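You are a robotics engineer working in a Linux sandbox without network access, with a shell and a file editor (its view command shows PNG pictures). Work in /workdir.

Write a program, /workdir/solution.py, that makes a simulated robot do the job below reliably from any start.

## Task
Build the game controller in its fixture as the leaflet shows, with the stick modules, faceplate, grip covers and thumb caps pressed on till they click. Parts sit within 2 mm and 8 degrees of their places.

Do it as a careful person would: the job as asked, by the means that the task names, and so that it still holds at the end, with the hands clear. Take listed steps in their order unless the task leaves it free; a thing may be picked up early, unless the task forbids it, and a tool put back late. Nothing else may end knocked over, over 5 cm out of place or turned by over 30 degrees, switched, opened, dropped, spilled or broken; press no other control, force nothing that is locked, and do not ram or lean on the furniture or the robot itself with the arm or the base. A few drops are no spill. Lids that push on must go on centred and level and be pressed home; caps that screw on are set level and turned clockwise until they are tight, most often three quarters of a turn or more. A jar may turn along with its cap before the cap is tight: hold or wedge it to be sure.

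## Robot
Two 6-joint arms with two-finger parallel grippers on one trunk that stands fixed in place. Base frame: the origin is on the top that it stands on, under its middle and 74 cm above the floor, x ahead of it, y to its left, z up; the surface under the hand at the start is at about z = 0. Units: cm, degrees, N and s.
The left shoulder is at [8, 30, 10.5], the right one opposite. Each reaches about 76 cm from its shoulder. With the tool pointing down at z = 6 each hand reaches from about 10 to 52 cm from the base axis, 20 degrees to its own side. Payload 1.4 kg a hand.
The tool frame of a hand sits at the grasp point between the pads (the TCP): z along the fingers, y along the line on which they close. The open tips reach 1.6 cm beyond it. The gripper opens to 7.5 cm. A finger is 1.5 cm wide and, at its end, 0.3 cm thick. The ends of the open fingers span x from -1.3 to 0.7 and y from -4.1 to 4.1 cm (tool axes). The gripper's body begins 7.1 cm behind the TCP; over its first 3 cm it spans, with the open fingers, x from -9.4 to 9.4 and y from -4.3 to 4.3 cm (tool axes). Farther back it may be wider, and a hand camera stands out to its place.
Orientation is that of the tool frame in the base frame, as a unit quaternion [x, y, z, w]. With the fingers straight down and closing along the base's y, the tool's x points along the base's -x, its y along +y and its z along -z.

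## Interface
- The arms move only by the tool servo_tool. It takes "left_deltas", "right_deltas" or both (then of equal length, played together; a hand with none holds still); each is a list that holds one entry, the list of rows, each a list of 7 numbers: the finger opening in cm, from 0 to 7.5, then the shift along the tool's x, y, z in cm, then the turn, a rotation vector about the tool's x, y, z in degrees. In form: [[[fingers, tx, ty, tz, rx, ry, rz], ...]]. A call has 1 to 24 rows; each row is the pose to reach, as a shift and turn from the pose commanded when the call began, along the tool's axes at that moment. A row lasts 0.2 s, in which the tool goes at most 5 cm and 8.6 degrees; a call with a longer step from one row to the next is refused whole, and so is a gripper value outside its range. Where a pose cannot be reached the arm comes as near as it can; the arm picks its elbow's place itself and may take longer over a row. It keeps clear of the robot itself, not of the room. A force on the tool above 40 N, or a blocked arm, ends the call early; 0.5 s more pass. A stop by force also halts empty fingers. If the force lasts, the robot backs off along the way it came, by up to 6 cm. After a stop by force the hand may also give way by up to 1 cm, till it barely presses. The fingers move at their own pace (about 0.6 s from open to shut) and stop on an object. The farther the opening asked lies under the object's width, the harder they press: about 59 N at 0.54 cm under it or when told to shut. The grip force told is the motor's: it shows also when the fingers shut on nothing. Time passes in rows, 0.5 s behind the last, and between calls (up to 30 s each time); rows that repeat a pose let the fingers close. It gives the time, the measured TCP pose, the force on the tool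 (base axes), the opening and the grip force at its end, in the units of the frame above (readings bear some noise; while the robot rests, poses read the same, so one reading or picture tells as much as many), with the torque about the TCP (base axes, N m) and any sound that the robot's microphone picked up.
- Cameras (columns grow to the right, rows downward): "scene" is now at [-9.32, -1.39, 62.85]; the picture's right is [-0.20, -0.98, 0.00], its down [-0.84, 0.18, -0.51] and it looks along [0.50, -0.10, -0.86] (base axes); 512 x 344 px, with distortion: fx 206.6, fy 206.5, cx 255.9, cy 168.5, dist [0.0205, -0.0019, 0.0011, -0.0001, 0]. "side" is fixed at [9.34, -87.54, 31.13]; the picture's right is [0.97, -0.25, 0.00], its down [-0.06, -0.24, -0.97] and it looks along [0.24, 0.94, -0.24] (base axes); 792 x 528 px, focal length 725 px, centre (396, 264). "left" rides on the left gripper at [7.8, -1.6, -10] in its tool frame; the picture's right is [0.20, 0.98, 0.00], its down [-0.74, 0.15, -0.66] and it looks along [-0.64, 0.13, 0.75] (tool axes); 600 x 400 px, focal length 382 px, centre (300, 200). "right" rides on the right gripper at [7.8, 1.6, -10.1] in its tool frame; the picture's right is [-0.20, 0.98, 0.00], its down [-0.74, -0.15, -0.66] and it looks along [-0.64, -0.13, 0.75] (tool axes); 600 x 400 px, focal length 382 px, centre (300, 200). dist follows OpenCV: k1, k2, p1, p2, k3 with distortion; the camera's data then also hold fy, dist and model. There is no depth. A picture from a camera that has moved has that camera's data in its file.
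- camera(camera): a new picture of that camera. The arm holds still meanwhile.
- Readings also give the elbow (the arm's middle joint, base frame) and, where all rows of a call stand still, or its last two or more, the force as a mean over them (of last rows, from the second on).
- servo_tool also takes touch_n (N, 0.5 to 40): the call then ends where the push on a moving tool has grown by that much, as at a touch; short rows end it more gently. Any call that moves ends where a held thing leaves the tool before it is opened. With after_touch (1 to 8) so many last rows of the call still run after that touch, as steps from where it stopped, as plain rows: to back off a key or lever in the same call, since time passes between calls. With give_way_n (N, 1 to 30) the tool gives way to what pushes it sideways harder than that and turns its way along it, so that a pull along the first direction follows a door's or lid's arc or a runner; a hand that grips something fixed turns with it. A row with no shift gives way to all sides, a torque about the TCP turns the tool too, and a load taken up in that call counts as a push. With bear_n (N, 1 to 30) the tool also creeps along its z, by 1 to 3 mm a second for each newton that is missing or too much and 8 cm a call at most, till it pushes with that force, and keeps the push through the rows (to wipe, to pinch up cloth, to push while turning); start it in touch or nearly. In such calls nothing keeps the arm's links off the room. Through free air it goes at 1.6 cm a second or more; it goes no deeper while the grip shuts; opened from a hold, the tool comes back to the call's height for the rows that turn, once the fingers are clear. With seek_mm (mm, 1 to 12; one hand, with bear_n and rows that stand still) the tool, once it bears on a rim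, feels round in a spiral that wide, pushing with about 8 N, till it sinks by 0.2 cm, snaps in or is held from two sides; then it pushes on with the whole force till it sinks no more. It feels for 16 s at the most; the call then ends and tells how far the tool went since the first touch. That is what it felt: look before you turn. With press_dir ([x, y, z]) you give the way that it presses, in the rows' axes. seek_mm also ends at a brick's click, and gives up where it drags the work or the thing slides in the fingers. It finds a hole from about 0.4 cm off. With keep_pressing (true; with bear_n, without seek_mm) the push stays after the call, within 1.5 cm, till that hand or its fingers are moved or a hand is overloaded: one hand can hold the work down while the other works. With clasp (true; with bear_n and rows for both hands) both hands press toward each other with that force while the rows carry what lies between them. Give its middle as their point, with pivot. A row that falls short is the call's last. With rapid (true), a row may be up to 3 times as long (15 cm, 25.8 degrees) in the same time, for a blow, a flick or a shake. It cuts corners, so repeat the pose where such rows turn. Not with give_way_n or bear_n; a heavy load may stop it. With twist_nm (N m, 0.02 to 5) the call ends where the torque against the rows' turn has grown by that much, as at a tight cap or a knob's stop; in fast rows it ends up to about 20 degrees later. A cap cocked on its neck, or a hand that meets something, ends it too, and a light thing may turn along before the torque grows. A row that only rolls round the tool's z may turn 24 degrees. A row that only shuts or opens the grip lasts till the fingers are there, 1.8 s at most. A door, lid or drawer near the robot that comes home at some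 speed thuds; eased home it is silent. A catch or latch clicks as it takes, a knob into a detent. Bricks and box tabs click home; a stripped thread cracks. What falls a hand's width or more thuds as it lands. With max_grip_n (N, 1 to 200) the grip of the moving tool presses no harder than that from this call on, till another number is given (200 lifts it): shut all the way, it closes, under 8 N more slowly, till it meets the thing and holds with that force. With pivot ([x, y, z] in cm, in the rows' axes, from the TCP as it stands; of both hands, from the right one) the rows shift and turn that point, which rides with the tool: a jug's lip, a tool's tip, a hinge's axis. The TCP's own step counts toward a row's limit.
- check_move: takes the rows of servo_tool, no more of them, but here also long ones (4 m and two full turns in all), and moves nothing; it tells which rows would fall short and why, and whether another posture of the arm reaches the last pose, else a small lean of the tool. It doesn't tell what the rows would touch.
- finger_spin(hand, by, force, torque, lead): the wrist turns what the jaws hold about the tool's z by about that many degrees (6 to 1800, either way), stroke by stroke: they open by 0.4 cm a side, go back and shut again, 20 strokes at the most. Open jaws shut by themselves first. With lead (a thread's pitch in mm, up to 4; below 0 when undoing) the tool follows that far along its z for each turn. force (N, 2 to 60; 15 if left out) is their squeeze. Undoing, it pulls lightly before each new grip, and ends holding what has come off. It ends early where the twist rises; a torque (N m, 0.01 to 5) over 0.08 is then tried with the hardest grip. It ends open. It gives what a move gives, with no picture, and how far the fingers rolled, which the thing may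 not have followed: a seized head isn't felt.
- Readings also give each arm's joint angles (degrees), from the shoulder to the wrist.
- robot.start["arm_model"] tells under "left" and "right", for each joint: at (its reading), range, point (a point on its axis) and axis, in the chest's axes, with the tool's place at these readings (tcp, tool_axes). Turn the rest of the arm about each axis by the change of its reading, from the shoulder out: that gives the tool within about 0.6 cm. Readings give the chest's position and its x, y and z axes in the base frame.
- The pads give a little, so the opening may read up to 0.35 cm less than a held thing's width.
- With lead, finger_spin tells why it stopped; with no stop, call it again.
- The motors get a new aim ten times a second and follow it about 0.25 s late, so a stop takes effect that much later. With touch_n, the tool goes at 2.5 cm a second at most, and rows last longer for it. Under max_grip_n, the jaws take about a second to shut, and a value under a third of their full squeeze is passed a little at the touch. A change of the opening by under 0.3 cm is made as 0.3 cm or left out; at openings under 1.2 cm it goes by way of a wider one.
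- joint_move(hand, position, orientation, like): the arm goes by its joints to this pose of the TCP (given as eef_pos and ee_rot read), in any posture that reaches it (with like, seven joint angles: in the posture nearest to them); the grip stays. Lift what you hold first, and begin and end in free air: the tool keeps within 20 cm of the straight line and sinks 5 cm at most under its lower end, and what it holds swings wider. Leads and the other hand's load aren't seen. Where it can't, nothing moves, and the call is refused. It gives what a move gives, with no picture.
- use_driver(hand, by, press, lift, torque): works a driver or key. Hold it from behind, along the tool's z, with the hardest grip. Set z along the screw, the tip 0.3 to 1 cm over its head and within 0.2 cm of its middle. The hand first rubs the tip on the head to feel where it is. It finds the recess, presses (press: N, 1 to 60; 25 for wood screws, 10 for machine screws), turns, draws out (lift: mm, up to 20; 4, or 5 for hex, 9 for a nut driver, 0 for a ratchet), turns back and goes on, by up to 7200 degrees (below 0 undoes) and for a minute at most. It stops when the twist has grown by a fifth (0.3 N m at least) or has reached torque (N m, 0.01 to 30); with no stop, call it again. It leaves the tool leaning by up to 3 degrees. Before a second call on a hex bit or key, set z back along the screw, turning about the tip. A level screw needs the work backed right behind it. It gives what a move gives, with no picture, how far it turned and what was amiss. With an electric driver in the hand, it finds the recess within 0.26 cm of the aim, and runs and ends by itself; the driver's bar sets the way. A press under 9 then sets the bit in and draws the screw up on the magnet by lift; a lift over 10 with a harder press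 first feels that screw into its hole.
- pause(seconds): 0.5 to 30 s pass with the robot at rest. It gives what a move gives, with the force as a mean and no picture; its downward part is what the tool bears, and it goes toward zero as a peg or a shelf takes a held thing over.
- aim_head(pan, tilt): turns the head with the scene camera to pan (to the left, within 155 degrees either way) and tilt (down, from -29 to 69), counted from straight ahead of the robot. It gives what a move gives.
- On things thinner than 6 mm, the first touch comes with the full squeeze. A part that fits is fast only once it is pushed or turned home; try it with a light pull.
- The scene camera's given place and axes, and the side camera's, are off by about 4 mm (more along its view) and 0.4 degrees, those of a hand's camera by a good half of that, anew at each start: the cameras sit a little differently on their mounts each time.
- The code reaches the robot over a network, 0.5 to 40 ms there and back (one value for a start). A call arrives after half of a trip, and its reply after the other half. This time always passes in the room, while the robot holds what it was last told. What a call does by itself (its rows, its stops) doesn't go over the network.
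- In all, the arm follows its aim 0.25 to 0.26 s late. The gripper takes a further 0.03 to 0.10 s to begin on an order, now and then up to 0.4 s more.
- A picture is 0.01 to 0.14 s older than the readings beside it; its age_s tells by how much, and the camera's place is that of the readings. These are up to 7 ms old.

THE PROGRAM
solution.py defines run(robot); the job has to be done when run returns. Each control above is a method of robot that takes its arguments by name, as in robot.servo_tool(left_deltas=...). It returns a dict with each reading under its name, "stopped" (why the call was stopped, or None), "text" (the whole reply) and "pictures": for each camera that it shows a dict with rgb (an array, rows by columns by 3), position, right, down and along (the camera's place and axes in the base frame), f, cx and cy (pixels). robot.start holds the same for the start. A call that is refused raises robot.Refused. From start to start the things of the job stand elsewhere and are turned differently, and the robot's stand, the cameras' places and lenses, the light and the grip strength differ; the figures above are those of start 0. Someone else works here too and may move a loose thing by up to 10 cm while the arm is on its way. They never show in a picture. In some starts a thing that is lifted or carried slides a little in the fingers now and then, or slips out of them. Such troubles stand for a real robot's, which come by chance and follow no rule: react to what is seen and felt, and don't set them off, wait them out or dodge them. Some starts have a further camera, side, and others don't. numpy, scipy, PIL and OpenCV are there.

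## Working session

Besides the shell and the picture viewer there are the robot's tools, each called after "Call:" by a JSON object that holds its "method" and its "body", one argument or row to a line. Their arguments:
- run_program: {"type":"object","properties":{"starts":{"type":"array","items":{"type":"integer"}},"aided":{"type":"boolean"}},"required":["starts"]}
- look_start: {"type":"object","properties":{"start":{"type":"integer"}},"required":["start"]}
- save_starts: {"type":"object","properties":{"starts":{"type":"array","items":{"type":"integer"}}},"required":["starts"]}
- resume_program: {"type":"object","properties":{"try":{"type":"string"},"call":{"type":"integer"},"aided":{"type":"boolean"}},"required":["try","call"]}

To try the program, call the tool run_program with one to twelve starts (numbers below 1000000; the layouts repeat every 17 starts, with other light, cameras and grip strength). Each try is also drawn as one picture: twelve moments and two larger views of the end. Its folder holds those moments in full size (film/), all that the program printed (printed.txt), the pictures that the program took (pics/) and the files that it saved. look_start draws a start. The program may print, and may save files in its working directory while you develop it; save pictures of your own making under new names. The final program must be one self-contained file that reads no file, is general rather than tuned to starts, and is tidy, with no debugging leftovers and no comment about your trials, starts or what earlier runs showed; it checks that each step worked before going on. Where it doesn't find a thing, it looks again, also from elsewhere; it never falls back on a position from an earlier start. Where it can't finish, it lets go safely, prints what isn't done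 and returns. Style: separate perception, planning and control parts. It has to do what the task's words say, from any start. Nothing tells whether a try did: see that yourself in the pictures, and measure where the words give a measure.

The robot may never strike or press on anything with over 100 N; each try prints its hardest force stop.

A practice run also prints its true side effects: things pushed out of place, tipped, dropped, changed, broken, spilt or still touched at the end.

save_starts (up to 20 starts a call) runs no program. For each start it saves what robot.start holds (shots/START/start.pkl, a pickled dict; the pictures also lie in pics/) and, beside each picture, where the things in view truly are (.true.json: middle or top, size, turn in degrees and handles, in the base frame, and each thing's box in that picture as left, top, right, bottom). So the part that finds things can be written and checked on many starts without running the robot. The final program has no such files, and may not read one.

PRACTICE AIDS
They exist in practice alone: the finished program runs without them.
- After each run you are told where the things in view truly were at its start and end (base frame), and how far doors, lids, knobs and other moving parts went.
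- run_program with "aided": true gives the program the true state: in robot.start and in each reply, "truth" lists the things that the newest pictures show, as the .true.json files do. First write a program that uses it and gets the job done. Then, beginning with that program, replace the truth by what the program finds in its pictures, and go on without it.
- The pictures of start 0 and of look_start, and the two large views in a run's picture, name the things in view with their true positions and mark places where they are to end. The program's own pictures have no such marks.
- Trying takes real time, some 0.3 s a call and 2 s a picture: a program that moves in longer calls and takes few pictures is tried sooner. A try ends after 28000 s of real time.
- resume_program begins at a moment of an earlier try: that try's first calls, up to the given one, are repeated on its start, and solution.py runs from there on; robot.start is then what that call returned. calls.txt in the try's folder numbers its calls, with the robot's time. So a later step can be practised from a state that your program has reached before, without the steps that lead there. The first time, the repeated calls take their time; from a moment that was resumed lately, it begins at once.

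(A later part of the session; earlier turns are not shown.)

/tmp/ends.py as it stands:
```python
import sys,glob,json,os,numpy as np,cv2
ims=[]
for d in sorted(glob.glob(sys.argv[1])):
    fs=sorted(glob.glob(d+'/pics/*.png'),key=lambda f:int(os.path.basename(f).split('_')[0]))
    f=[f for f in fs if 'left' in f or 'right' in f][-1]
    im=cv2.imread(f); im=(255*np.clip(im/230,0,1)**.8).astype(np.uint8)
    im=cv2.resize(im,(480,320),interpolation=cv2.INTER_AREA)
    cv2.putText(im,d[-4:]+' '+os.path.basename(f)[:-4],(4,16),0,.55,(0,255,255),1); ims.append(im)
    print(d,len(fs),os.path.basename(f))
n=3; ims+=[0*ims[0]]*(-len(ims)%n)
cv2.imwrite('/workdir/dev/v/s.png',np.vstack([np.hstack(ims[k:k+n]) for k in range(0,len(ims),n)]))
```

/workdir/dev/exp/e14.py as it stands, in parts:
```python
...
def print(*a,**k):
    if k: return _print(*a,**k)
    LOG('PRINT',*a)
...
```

View /workdir/dev/v/s.png

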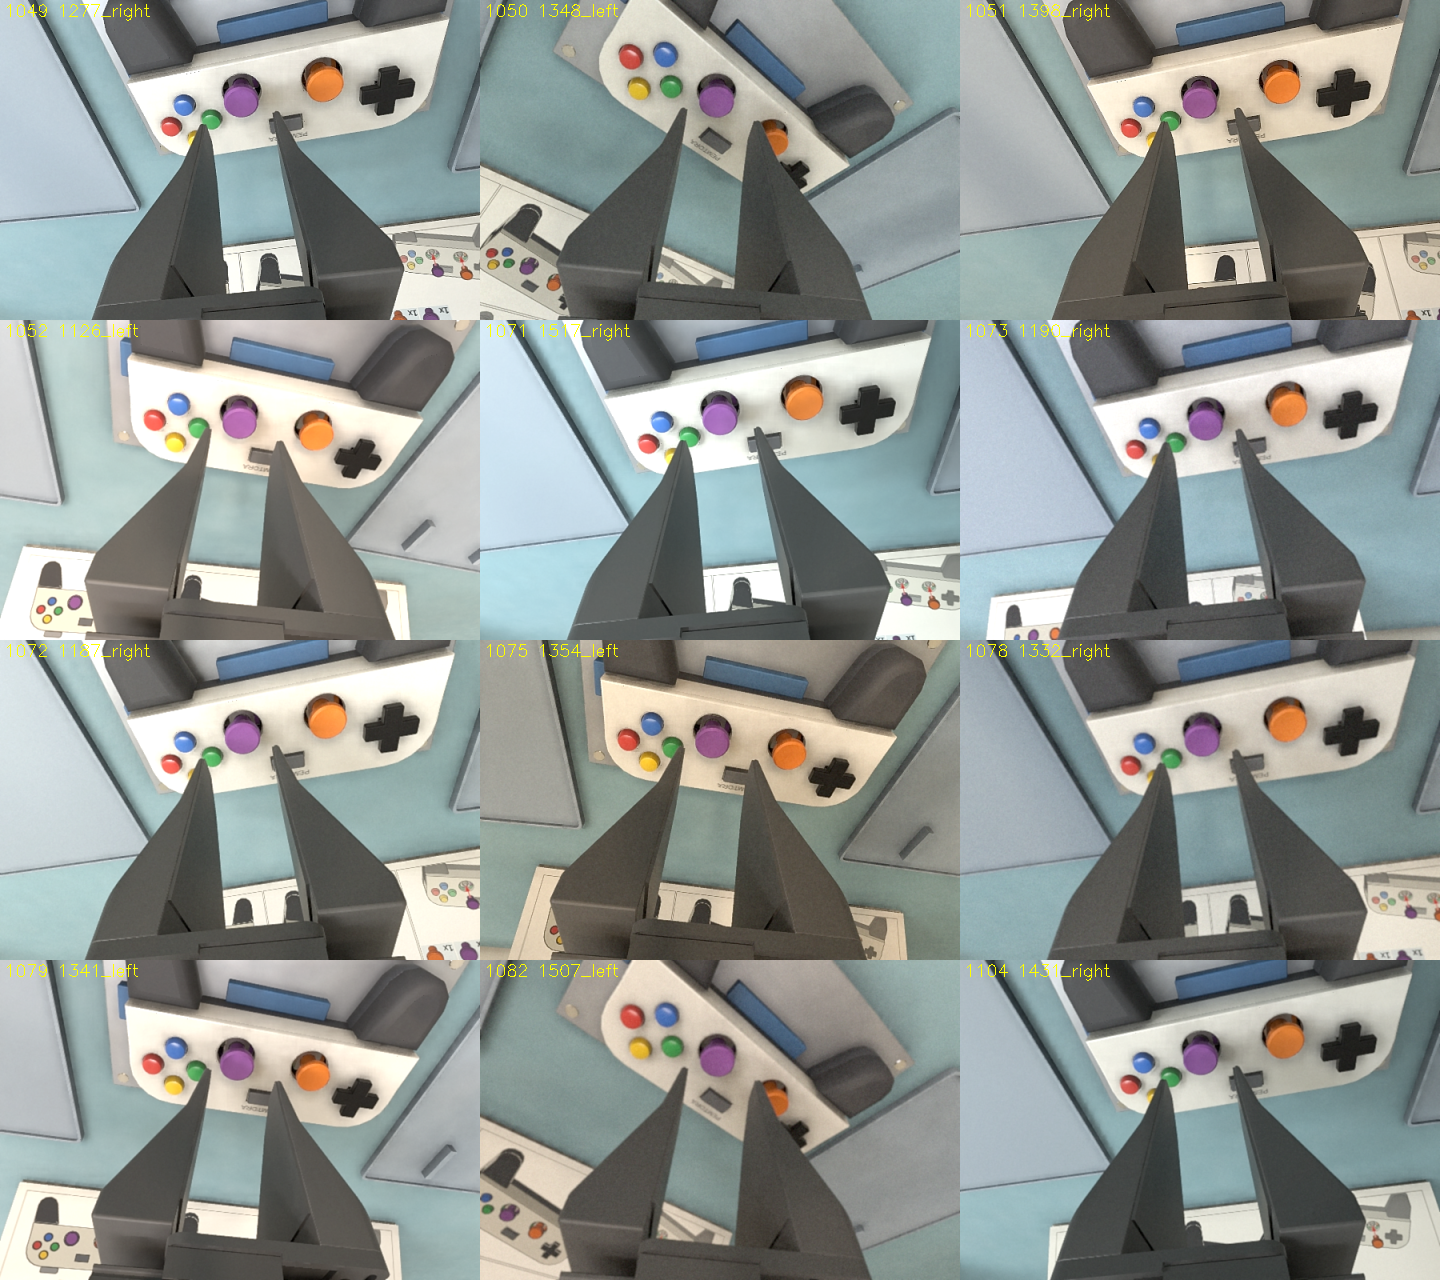

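Call:
{"method": "run_program", "body": {
  "starts": [1074,1076,1077,1080,1081,1096]
}}

```text
start 1074: the program ran to its end; ended at 1370 s after 1124 calls; force stops 0; side effects: none; picture: runs/057_start1074/film.png
truly, at the start (base frame, cm): battery pack middle [18.9, 51.5, 0.5], turned -117.0 degrees; main circuit board middle [41.6, 37.2, 1.8], turned -90.0 degrees; rumble motor middle [21.6, 12.8, 0.7], turned 13.0 degrees; shoulder button middle [17.6, 15.8, 0.8], turned 149.0 degrees; rumble motor middle [42.8, 23.5, 0.7], turned 61.0 degrees; shoulder button middle [46.9, 21.1, 0.8], turned -9.0 degrees; yellow face button middle [43.0, 14.9, 0.9], turned -109.0 degrees; red face button middle [5.5, -15.8, 0.9], turned -166.0 degrees; blue face button middle [29.5, -4.6, 1.3], turned 60.0 degrees; green face button middle [49.4, -1.0, 0.9], turned 131.0 degrees; direction pad middle [19.2, 24.9, 1.0], turned -52.0 degrees; centre button middle [25.1, -22.3, 0.8], turned 1.0 degrees; white faceplate middle [17.4, -1.3, 1.1], turned -72.0 degrees; orange stick module middle [45.8, 11.2, 1.1], turned -75.0 degrees; orange thumb cap middle [44.2, 4.9, 0.9], turned 82.0 degrees; left grip cover middle [45.2, 52.3, 1.0], turned -3.0 degrees
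truly, at the end (base frame, cm): battery pack middle [32.7, 14.0, 2.0], turned 90.0 degrees; main circuit board middle [32.9, 14.1, 3.0], turned -90.0 degrees; rumble motor middle [28.7, 7.6, 2.9], turned -91.0 degrees; shoulder button middle [36.2, 18.0, 2.8], turned -90.0 degrees; rumble motor middle [28.7, 20.6, 2.9], turned -90.0 degrees; shoulder button middle [36.2, 10.0, 2.8], turned -90.0 degrees; yellow face button middle [34.5, 8.7, 4.4], turned 24.0 degrees; red face button middle [33.3, 7.5, 4.4], turned -91.0 degrees; blue face button middle [32.1, 8.8, 4.4], turned -137.0 degrees; green face button middle [33.3, 9.9, 4.4], turned 36.0 degrees; direction pad middle [33.4, 19.4, 4.5], turned 180.0 degrees; centre button middle [34.6, 14.0, 4.3], turned -90.0 degrees; white faceplate middle [33.2, 14.0, 3.8], turned -90.0 degrees; orange stick module middle [32.1, 16.1, 3.8], turned -90.0 degrees; orange thumb cap middle [32.1, 16.2, 5.0], turned -69.0 degrees; left grip cover middle [28.4, 20.3, 3.7], turned -90.0 degrees
Starting again on the red face button: the right arm has no free way
Starting again on the direction pad: the left arm has no free way
Done: all parts are seated.

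start 1076: the program ran to its end; ended at 1312 s after 1123 calls; force stops 0; side effects: none; picture: runs/057_start1076/film.png
truly, at the start (base frame, cm): battery pack middle [49.4, -25.3, 0.5], turned 113.0 degrees; main circuit board middle [44.8, 6.1, 1.8], turned -92.0 degrees; rumble motor middle [37.6, 18.5, 0.7], turned -53.0 degrees; shoulder button middle [34.9, 11.6, 1.2], turned 33.0 degrees; rumble motor middle [20.5, -3.4, 0.7], turned -122.0 degrees; shoulder button middle [17.8, -33.5, 0.8], turned -23.0 degrees; yellow face button middle [42.5, -18.0, 0.9], turned -119.0 degrees; red face button middle [37.8, -49.9, 1.3], turned -11.0 degrees; blue face button middle [50.7, -45.6, 1.3], turned -109.0 degrees; green face button middle [45.8, -37.0, 1.3], turned 159.0 degrees; direction pad middle [20.9, -41.0, 1.0], turned -149.0 degrees; centre button middle [50.3, -18.9, 0.8], turned 131.0 degrees; white faceplate middle [16.5, -16.3, 1.1], turned 65.0 degrees; orange stick module middle [15.4, 1.1, 1.1], turned -41.0 degrees; orange thumb cap middle [39.1, -40.6, 1.3], turned 91.0 degrees; left grip cover middle [16.8, 13.4, 1.0], turned 172.0 degrees
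truly, at the end (base frame, cm): battery pack middle [32.7, -16.1, 2.0], turned 90.0 degrees; main circuit board middle [32.9, -16.1, 3.0], turned -90.0 degrees; rumble motor middle [28.7, -9.5, 2.9], turned -90.0 degrees; shoulder button middle [36.2, -20.0, 2.8], turned -90.0 degrees; rumble motor middle [28.6, -22.5, 2.9], turned -90.0 degrees; shoulder button middle [36.2, -12.0, 2.8], turned -90.0 degrees; yellow face button middle [34.5, -21.4, 4.4], turned 32.0 degrees; red face button middle [33.3, -22.5, 4.4], turned 49.0 degrees; blue face button middle [32.1, -21.4, 4.4], turned 22.0 degrees; green face button middle [33.4, -20.2, 4.4], turned 176.0 degrees; direction pad middle [33.4, -10.7, 4.5], turned -180.0 degrees; centre button middle [34.5, -16.0, 4.3], turned -90.0 degrees; white faceplate middle [33.2, -16.0, 3.8], turned -90.0 degrees; orange stick module middle [32.0, -14.1, 3.8], turned -91.0 degrees; orange thumb cap middle [32.0, -14.0, 5.0], turned -57.0 degrees; left grip cover middle [28.4, -9.8, 3.7], turned -90.0 degrees
Done: all parts are seated.

start 1077: the program ran to its end; ended at 1725 s after 1455 calls; force stops 0; side effects: none; picture: runs/057_start1077/film.png
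truly, at the start (base frame, cm): battery pack middle [44.7, 12.7, 0.5], turned 20.0 degrees; main circuit board middle [42.5, 28.5, 1.8], turned -85.0 degrees; rumble motor middle [20.3, 24.1, 0.7], turned 82.0 degrees; shoulder button middle [45.3, -0.3, 0.8], turned 65.0 degrees; rumble motor middle [14.5, 13.2, 0.7], turned 32.0 degrees; shoulder button middle [9.9, 1.4, 0.8], turned -78.0 degrees; red face button middle [31.1, -8.6, 0.9], turned 103.0 degrees; blue face button middle [47.0, 6.6, 0.9], turned 46.0 degrees; green face button middle [20.3, -4.2, 0.9], turned -124.0 degrees; direction pad middle [42.9, -5.3, 1.0], turned 144.0 degrees; centre button middle [37.4, -32.9, 0.8], turned 96.0 degrees; white faceplate middle [40.9, -19.2, 1.5], turned -90.0 degrees; orange stick module middle [22.5, 29.1, 1.1], turned 118.0 degrees; orange thumb cap middle [33.1, -33.0, 0.9], turned 151.0 degrees; left grip cover middle [28.9, 46.3, 1.0], turned -6.0 degrees; purple stick module middle [18.6, 0.2, 1.1], turned 121.0 degrees
truly, at the end (base frame, cm): battery pack middle [32.7, 4.0, 2.0], turned 90.0 degrees; main circuit board middle [32.9, 4.0, 3.0], turned -90.0 degrees; rumble motor middle [28.8, -2.5, 2.9], turned -90.0 degrees; shoulder button middle [36.2, 8.0, 2.8], turned -90.0 degrees; rumble motor middle [28.7, 10.5, 2.9], turned -90.0 degrees; shoulder button middle [36.3, 0.0, 2.8], turned -90.0 degrees; yellow face button middle [34.6, -1.3, 4.4], turned -116.0 degrees; red face button middle [33.4, -2.5, 4.4], turned 89.0 degrees; blue face button middle [32.3, -1.3, 4.4], turned 30.0 degrees; green face button middle [33.4, -0.1, 4.4], turned 48.0 degrees; direction pad middle [33.4, 9.3, 4.5], turned 90.0 degrees; centre button middle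 [34.6, 4.0, 4.3], turned -90.0 degrees; white faceplate middle [33.3, 4.0, 3.8], turned -90.0 degrees; orange stick module middle [32.1, 6.0, 3.8], turned -89.0 degrees; orange thumb cap middle [32.1, 6.1, 5.0], turned 19.0 degrees; left grip cover middle [28.4, 10.2, 3.7], turned -90.0 degrees
Starting again on the battery pack: the fingers missed the battery pack
Starting again on the centre button: the fingers missed the centre button
Done: all parts are seated.

start 1080: the program ran to its end; ended at 1560 s after 1346 calls; force stops 0; side effects: none; picture: runs/057_start1080/film.png
truly, at the start (base frame, cm): battery pack middle [44.7, 8.5, 0.5], turned 56.0 degrees; main circuit board middle [42.4, 25.4, 1.8], turned -97.0 degrees; rumble motor middle [18.3, 31.0, 0.7], turned -59.0 degrees; shoulder button middle [24.0, 43.4, 0.8], turned 178.0 degrees; rumble motor middle [29.0, 26.4, 1.1], turned -160.0 degrees; shoulder button middle [40.1, -0.2, 0.8], turned 77.0 degrees; yellow face button middle [30.7, -8.3, 0.9], turned 177.0 degrees; red face button middle [11.6, -16.9, 0.9], turned -111.0 degrees; blue face button middle [49.9, 6.4, 0.9], turned 180.0 degrees; green face button middle [15.2, -21.6, 0.9], turned 133.0 degrees; direction pad middle [44.2, 1.5, 1.0], turned -96.0 degrees; centre button middle [33.2, -33.5, 0.8], turned 87.0 degrees; white faceplate middle [40.9, -19.2, 1.5], turned -90.0 degrees; orange stick module middle [17.9, 0.9, 1.1], turned 166.0 degrees; orange thumb cap middle [29.9, -18.4, 1.3], turned -32.0 degrees; left grip cover middle [32.7, 19.4, 1.4], turned 70.0 degrees
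truly, at the end (base frame, cm): battery pack middle [32.7, 4.0, 2.0], turned 90.0 degrees; main circuit board middle [32.9, 4.0, 3.0], turned -90.0 degrees; rumble motor middle [28.7, 10.5, 2.9], turned -90.0 degrees; shoulder button middle [36.2, 8.0, 2.8], turned -90.0 degrees; rumble motor middle [28.8, -2.5, 2.9], turned -89.0 degrees; shoulder button middle [36.2, 0.1, 2.8], turned -90.0 degrees; yellow face button middle [34.6, -1.3, 4.4], turned -170.0 degrees; red face button middle [33.4, -2.5, 4.4], turned -38.0 degrees; blue face button middle [32.2, -1.3, 4.4], turned -60.0 degrees; green face button middle [33.4, -0.1, 4.4], turned -90.0 degrees; direction pad middle [33.4, 9.3, 4.5], turned -179.0 degrees; centre button middle [34.6, 4.0, 4.3], turned -90.0 degrees; white faceplate middle [33.3, 4.0, 3.8], turned -90.0 degrees; orange stick module middle [32.1, 6.0, 3.8], turned -90.0 degrees; orange thumb cap middle [32.1, 6.1, 5.0], turned 9.0 degrees; left grip cover middle [28.4, 10.2, 3.7], turned -90.0 degrees
Starting again on the centre button: the centre button is not seen where it was
Done: all parts are seated.

start 1081: the program ran to its end; ended at 1343 s after 1151 calls; force stops 0; side effects: none; picture: runs/057_start1081/film.png
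truly, at the start (base frame, cm): battery pack middle [34.7, 36.6, 0.5], turned 139.0 degrees; main circuit board middle [41.6, 17.2, 1.8], turned -90.0 degrees; rumble motor middle [20.1, 2.4, 0.7], turned 145.0 degrees; shoulder button middle [30.8, 30.8, 0.8], turned -97.0 degrees; rumble motor middle [48.2, 14.6, 0.7], turned -127.0 degrees; shoulder button middle [43.9, 3.6, 0.8], turned 102.0 degrees; yellow face button middle [41.5, -4.3, 0.9], turned 123.0 degrees; red face button middle [42.1, -1.2, 0.9], turned -179.0 degrees; blue face button middle [38.6, -16.8, 0.9], turned 141.0 degrees; green face button middle [15.5, -20.5, 0.9], turned 103.0 degrees; centre button middle [40.8, -9.7, 0.8], turned -72.0 degrees; white faceplate middle [40.9, -29.2, 1.5], turned -90.0 degrees; orange stick module middle [19.0, 25.3, 1.1], turned -33.0 degrees; orange thumb cap middle [22.6, -14.9, 0.9], turned -70.0 degrees; left grip cover middle [47.7, 9.1, 1.0], turned -162.0 degrees; purple stick module middle [43.0, -15.4, 1.1], turned -15.0 degrees
truly, at the end (base frame, cm): battery pack middle [32.7, -6.0, 2.0], turned 90.0 degrees; main circuit board middle [32.9, -6.1, 3.0], turned -90.0 degrees; rumble motor middle [28.8, 0.5, 2.9], turned -90.0 degrees; shoulder button middle [36.2, -2.1, 2.8], turned -91.0 degrees; rumble motor middle [28.7, -12.5, 2.9], turned -90.0 degrees; shoulder button middle [36.2, -10.1, 2.8], turned -90.0 degrees; yellow face button middle [34.5, -11.4, 4.4], turned -71.0 degrees; red face button middle [33.3, -12.6, 4.4], turned 150.0 degrees; blue face button middle [32.1, -11.4, 4.4], turned -165.0 degrees; green face button middle [33.3, -10.2, 4.4], turned -143.0 degrees; direction pad middle [33.4, -0.8, 4.5], turned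 -91.0 degrees; centre button middle [34.6, -6.1, 4.3], turned 89.0 degrees; white faceplate middle [33.3, -6.1, 3.8], turned -91.0 degrees; orange stick module middle [32.1, -4.1, 3.8], turned -90.0 degrees; orange thumb cap middle [32.1, -4.0, 5.0], turned 170.0 degrees; left grip cover middle [28.4, 0.2, 3.7], turned -91.0 degrees
Done: all parts are seated.

start 1096: the program ran to its end; ended at 1569 s after 1338 calls; force stops 0; side effects: none; picture: runs/057_start1096/film.png
truly, at the start (base frame, cm): battery pack middle [36.2, 15.2, 0.5], turned 178.0 degrees; main circuit board middle [36.6, 32.2, 1.8], turned -90.0 degrees; rumble motor middle [42.5, 16.6, 0.7], turned -51.0 degrees; shoulder button middle [31.1, 20.9, 0.8], turned 110.0 degrees; rumble motor middle [10.2, 15.8, 0.7], turned 101.0 degrees; shoulder button middle [44.9, 23.8, 0.8], turned -5.0 degrees; yellow face button middle [38.6, 4.7, 0.9], turned -142.0 degrees; red face button middle [7.5, 1.4, 0.9], turned 96.0 degrees; blue face button middle [26.8, -19.9, 1.3], turned -176.0 degrees; green face button middle [16.1, -20.6, 0.9], turned 136.0 degrees; direction pad middle [19.4, -9.7, 1.4], turned 22.0 degrees; centre button middle [26.2, -3.4, 0.8], turned 16.0 degrees; white faceplate middle [35.9, -14.2, 1.5], turned -90.0 degrees; orange stick module middle [12.8, 26.1, 1.1], turned -9.0 degrees; orange thumb cap middle [12.9, -7.1, 0.9], turned 124.0 degrees; left grip cover middle [48.6, 37.2, 1.0], turned 73.0 degrees
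truly, at the end (base frame, cm): battery pack middle [27.7, 9.1, 2.0], turned 90.0 degrees; main circuit board middle [27.9, 9.1, 3.0], turned -90.0 degrees; rumble motor middle [23.7, 2.6, 2.9], turned -90.0 degrees; shoulder button middle [31.2, 5.1, 2.8], turned -90.0 degrees; rumble motor middle [23.7, 15.6, 2.9], turned -90.0 degrees; shoulder button middle [31.2, 13.1, 2.8], turned -90.0 degrees; yellow face button middle [29.6, 3.8, 4.4], turned 22.0 degrees; red face button middle [28.4, 2.6, 4.4], turned -82.0 degrees; blue face button middle [27.2, 3.8, 4.4], turned -87.0 degrees; green face button middle [28.4, 5.0, 4.4], turned -58.0 degrees; direction pad middle [28.4, 14.4, 4.5], turned -90.0 degrees; centre button middle [29.6, 9.1, 4.3], turned 91.0 degrees; white faceplate middle [28.2, 9.1, 3.8], turned -90.0 degrees; orange stick module middle [27.1, 11.1, 3.8], turned -89.0 degrees; orange thumb cap middle [27.1, 11.2, 5.0], turned 34.0 degrees; left grip cover middle [23.4, 15.3, 3.7], turned -91.0 degrees
Starting again on the shoulder button: the left arm was stopped: stopped in row 24 (left hand): the held thing left the tool; the commanded pose is now the measured one
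Done: all parts are seated.
```

```bash
cd /workdir; cat src/50_space*; sed -n 1,110p src/70_bench*
```

```text
# =====================================================================================
# Planning, part 1: the room that the arms have
# =====================================================================================

DOWN = np.diag([-1.0, 1.0, -1.0])
PART_HEIGHT, OPEN = 2.0, 7.5


def finger_points():
    points = []
    for z in (TIP, 1.2, 0.8, 0.3, -0.3, -1.2, -2.2, -3.3, -5.2, -7.6):
        back, front, inner, outer = (np.interp(z, FINGER_SECTIONS[:, 0], column) for column in FINGER_SECTIONS.T[1:])
        count = 2 + int((front - back) / (0.35 if z > -1 else 1.2))
        points += [(x, y, z) for x in np.linspace(back, front, count) for y in (inner, outer)]
    return np.array(points)


FINGER_POINTS = finger_points()
BODY_POINTS = np.array([(x, y, z) for z in (-7.1, -10.0, -13.0) for x in np.linspace(-9.4, 4.6, 6) for y in (-4.3, 0, 4.3)]
                       + [(x, y, z) for x, z in ((7.8, -8.5), (9.4, -10.0), (7.8, -11.6)) for y in (-3.0, 0, 3.0)])
HAND_BALLS = np.array([(x, y, -6.6, 1.1) for x in (-7, 0) for y in (-3.05, 3.05)] + [(0, 0, 0, 2.9), (-4.5, 0, -17, 3.6)])


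def hand_points(opening):
    one = FINGER_POINTS + (0, opening / 2, 0)
    return np.vstack([one, one * (1, -1, 1)])


def heel_drop(tools):
    """How much deeper than their drawn ends the fingertips may reach while the hand leans back."""
    return 0.45 * np.maximum(tools[..., 2, 0], 0)


class Space:
    """One arm's room: the table's height map, grown by margins for fingers, hand and links, and the robot's body."""

    def __init__(self, arm, other, heights):
        coarse = heights.reshape(CELLS[0] // 5, 5, CELLS[1] // 5, 5).max((1, 3))
        self.close = cv2.dilate(heights, disc(2)), CELL
        self.snug = cv2.dilate(heights, disc(5)), CELL
        self.near = cv2.dilate(coarse, disc(2)), COARSE
        self.far = cv2.dilate(coarse, disc(9)), COARSE
        tool, joints, _ = other.chain.forward(other.park)
        spine = np.vstack([joints[0] * (1, 1, 0), joints[1:4], tool[:3, 3]])
        self.arm, self.capsules = arm, [(np.zeros(3), np.array([0, 0, TALL]), 2.0), *zip(spine, spine[1:], (5, 5, 5, 11))]

    @staticmethod
    def over(layer, points):
        """How far the lowest of each set of points is above a layer."""
        heights, size = layer
        return (points[..., 2] - heights[cells_of(points, size)]).min(-1)

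    def gaps(self, q, tools, openings):
        """Roughly how far the arm keeps from the robot's body; far below zero if its bulk meets the things."""
        read, joints, axes = self.arm.chain.forward(q)
        motor = joints[..., 4:5, :] + 2.0 * self.arm.chain.motor_side * axes[..., 4:5, :]
        links = np.concatenate([joints[..., 2:, :], (joints[..., 1:3, :] + joints[..., 2:4, :]) / 2, motor], -2)
        balls = np.vstack([HAND_BALLS, np.r_[self.arm.calibration.mount[:3, 3] - (0.3, 0, 1), 2.1]])
        apart = np.multiply.outer(openings, np.r_[np.sign(HAND_BALLS[:, 1]), 0] / 2)
        hand = carried(read, balls[:, :3]) + apart[..., None] * read[..., None, :3, 1]
        base, shoulder, elbow = (joints[..., k:k + 1, :] for k in range(3))
        gaps = [distances(hand, a, b) - radius - balls[:, 3] for a, b, radius in
                [(base * (1, 1, 0), shoulder, 4.6), (shoulder, elbow, 4.7)] + self.capsules]
        gaps += [distances(links, a, b) - radius - 4.0 for a, b, radius in self.capsules]
        true_links = links + (tools - read)[..., None, :3, 3]
        clear = (self.over(self.near, carried(tools, BODY_POINTS)) > 1.0) & (self.over(self.far, true_links) > 5.0)
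        return np.where(clear, np.concatenate(gaps, -1).min(-1), -TALL)

    def is_free(self, q, opening=OPEN, load=(), margin=1.2):
        """Whether the arm, with the points of a load in its hand, has room to travel at these readings."""
        tools = self.arm.calibration.tool(q)
        points = carried(tools, np.vstack([hand_points(opening)[::3], *load]))
        room = np.minimum(self.over(self.near, points), points[..., 2].min(-1) - PART_HEIGHT)
        return (room > margin) & (self.gaps(q, tools, opening) > 2.5 * margin - 2)

    def routes(self, goal, load):
        """Ways to a goal through free air, as joint waypoints, the plainest first."""
        arm = self.arm

        def raised(q, height):
            lifted, reached = arm.calibration.joints(flat(z=height) @ arm.calibration.tool(q))
            return [lifted] if reached else []

        def drawn_in(q):
            return [np.r_[q[0], arm.park[1:5], q[5]]]

        def ways():
            yield []
            for height in (2, 4, 8):
                yield from (raised(arm.q, height) + raised(goal, height), raised(arm.q, height), raised(goal, height))
            for out, back in product(([], raised(arm.q, 3)), ([], raised(goal, 3))):
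                for between in (drawn_in(arm.q), drawn_in(goal), drawn_in(arm.q) + drawn_in(goal)):
                    yield out + between + back
            chance = np.random.default_rng(0)
            for k in range(400):
                near = [q + chance.uniform(0, 0.8) * (drawn_in(q)[0] - q) + chance.normal(0, 10, 6) for q in (arm.q, goal)]
                yield raised(arm.q, 2)[:k % 2] + list(np.clip(near, arm.chain.low + 5, arm.chain.high - 5)) + raised(goal, 2)[:k // 2 % 2]

        for way in ways():
            stops = np.array([arm.q, *way, goal])
            path = np.vstack([np.linspace(a, b, 2 + int(np.abs(b - a).max() / 1.5)) for a, b in zip(stops, stops[1:])])
            places = arm.calibration.tool(path)[:, :3, 3]
            from_ends = np.minimum(*(np.linalg.norm(places - places[k], axis=1) for k in (0, -1)))
            free = self.is_free(path, arm.width, load, np.minimum(from_ends / 4, 1.5))
            leaving = np.logical_and.accumulate(~free & (places[:, 2] - places[0, 2] >= 0.7 * from_ends))
            if (free | leaving | (from_ends < 1.0)).all():
                yield list(stops[1:])


def attitudes(yaws, pitches, rolls=(0,)):
    """Tool orientations: turned from pointing down, and leaning away from the camera by the pitch."""
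    return np.array([rot((0, 0, yaw)) @ rot((0, -pitch, 0)) @ rot((roll, 0, 0)) @ DOWN
                     for yaw in yaws for pitch in pitches for roll in rolls])


def viewpoints(arm, space, point, distances, turns, row=0.18):
    """Readings and tool poses at which the hand's camera has a point in front of the fingers."""
    sight = apply(arm.calibration.camera(), np.outer(distances, unit(np.array([0.0, -row, 1.0]))))
    tools = np.tile(np.eye(4), (len(turns), len(sight), 1, 1))
    tools[..., :3, :3] = turns[:, None]
    tools[..., :3, 3] = point - sight @ np.swapaxes(turns, 1, 2)
    q, reached = arm.calibration.joints(tools.reshape(-1, 4, 4))
    q, tools = q[reached], tools.reshape(-1, 4, 4)[reached]
    free = space.is_free(q)
    return q[free], tools[free]


def shown_well(view, cameras, points):
    """How well, from 0 to 1, cameras like this view's show points on the table."""
    offsets = points - cameras[:, None, :3, 3]
    local = offsets @ cameras[:, :3, :3]
    x, y = np.moveaxis(np.clip(view.project(local), 0, (view.width - 1, view.height - 1)).astype(int), -1, 0)
    masked = grown(view.hidden | np.pad(np.zeros((view.height - 2, view.width - 2), bool), 1, constant_values=True), 12)
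    return ~masked[y, x] * looks_from(-offsets)


def plan_survey(spaces, view, points, limit, chance):
    """Arms and readings for views that together show these points, each from two sides."""
    turns = attitudes(range(0, 360, 30), (-50, -35, -20, -5, 10), (-25, 0, 25))
    options, quality = [], []
    for (arm, space), point in product(spaces.items(), chance.permutation(points)[:70]):
        q, tools = viewpoints(arm, space, point, (22, 28, 34), turns[chance.random(len(turns)) < 0.4], row=0.3)
        cameras = tools @ arm.calibration.camera()
        chosen = chance.permutation(np.flatnonzero((cameras[:, 2, 2] < -0.5) & (tools[:, 2, 3] > 6)))[:10]
        options += [(arm, each) for each in q[chosen]]
        quality.append(shown_well(view, cameras[chosen], points))
    quality, need, plan = np.concatenate(quality), np.full(len(points), 2.0), []
    while options and len(plan) < limit:
        gains = (need ** 2 - np.maximum(need - quality, 0) ** 2).sum(1)
        best = gains.argmax()
        if gains[best] < 0.025 * len(points):
            break
        plan.append(options[best])
        need, quality[best] = np.maximum(need - quality[best], 0), 0
    return plan
# =====================================================================================
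# Control, part 2: getting about the table and looking at it
# =====================================================================================


class Bench:
    """The two arms and the world. One arm works at a time while the other is parked."""

    def __init__(self, robot):
        self.robot, self.chance = robot, np.random.default_rng(1)
        self.arms = [Arm(robot, side) for side in ("left", "right")]
        self.world, self.working, self.views, self.trail = None, None, [], []

    def other(self, arm):
        return self.arms[arm is self.arms[0]]

    def space(self, arm, without=None):
        return Space(arm, self.other(arm), self.world.heights(without))

    def take_turn(self, arm):
        if self.working not in (None, arm):
            self.park()

    def travel(self, arm, q, opening, hold=None, speed=4.0):
        """Goes to these readings. The fingers get narrower before that, but wider only after it."""
        if opening < arm.opening:
            arm.set_fingers(opening)
        for way in islice(self.space(arm, hold and hold.thing).routes(q, hold.points() if hold else ()), 5):
            missed = arm.would_miss(way)
            if min(missed, default=24) >= 22 and 24 not in missed:
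                self.working = arm
                self.trail.append([*way[::-1], arm.q])
                arm.follow(way, speed)
                if opening > arm.opening:
                    arm.set_fingers(opening)
                return
            LOG('would miss', missed)  #D
            if 24 in missed:
                break
        raise Trouble("the %s arm has no free way" % arm.side)

    def go(self, arm, q, opening=OPEN):
        self.take_turn(arm)
        self.travel(arm, q, opening)

    def park(self):
        """Parks the working arm. Where there is no way, it rises, and then goes back as it came."""
        arm = self.working
        for attempt in range(6):
            with suppress(Trouble):
                if attempt > 1 and self.trail:
                    arm.follow(self.trail.pop())
                elif attempt:
                    arm.recover(True)
                self.travel(arm, arm.park, OPEN, speed=5.0)
                self.working, self.trail = None, []
                return
        raise Trouble("the %s arm can't be parked" % arm.side)

    def get_bearings(self):
        """Finds the fixture and the large things with the head camera, looking past the arms, and parks these."""
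        heads = [HeadView(self.robot.start["pictures"]["scene"])]
        for arm in self.arms:
            arm.rest()
        for outward, pans in ((-25, (35, -35)), (0, (-35, 35, 0))):
            for arm in self.arms:
                arm.follow([arm.drawn_in(outward)])
            for pan in pans:
                self.robot.aim_head(pan=pan, tilt=52)
                heads.append(HeadView(self.robot.camera(camera="scene")["pictures"]["scene"]))
        score, fixture = max((spot_fixture(head) for head in (heads[0], *heads[-3:])), key=lambda found: found[0])
        if score < 0.4:
            raise Trouble("the fixture was not found")
        tone = measure_table_tone(heads, fixture)
        for head in heads:
            head.table_tone = tone
        self.heads = heads  #D
        bases = [arm.chain.points[0] for arm in self.arms]
        self.world = World(fixture, backdrop_heights(heads, fixture, bases), bases)
        for arm in self.arms:
            space = self.space(arm)
            for outward in range(5, 45, 5):
                if not space.is_free(arm.drawn_in(outward + 5)):
                    break
                arm.park = arm.drawn_in(outward)
            arm.follow([arm.park])

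    def calibrate(self, arm, count=10):
        """Learns an arm's errors from views of the bare fixture in postures that differ widely."""
        calibration, fixture, views = arm.calibration, self.world.fixture, []
        space, turns = self.space(arm), attitudes(range(0, 360, 15), range(-30, 46, 15), (-20, 0, 20))
        tried = []
        while len(views) < count and len(tried) < 3 * count:
            rough = len(views) < 2
            q, tools = viewpoints(arm, space, apply(fixture, (0.5, 0, 2)), (26, 32) if rough else (17, 21, 26), turns)
            steepness = -(tools @ calibration.camera())[:, 2, 2]
            if views:
                merit = 30 * steepness + np.min([np.linalg.norm((q - old) * (1, 1, 1, 1, 1, 0.35), axis=1) for old in tried], 0)
            else:
                merit = 100 * steepness - 0.3 * np.abs(q[:, 4:] - (90, 0)).sum(1) + self.chance.normal(0, 5 * len(tried), len(q))
            merit -= 1000 * np.maximum(0.45 - steepness, 0) + 1000 * (tools[:, 2, 3] < (9 if rough else 5))
            if not len(q):
                break
            tried.append(q[merit.argmax()])
            try:
                self.go(arm, tried[-1], (OPEN, 4.5, 1.5)[len(views) % 3])
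            except Trouble:
                continue
            view = arm.look()
            fit = search_fixture(view, fixture)
```

```bash
cd /workdir; python3 /tmp/ends.py 'runs/057_start*'; python3 -c "
print([(s,s%17) for s in (510002,340004,765007,221008,680011,918016)])"
```

```text
runs/057_start1074 265 1167_left.png
runs/057_start1076 279 1167_right.png
runs/057_start1077 342 1504_right.png
runs/057_start1080 329 1392_left.png
runs/057_start1081 279 1191_right.png
runs/057_start1096 304 1378_left.png
[(510002, 2), (340004, 4), (765007, 7), (221008, 8), (680011, 11), (918016, 16)]
```

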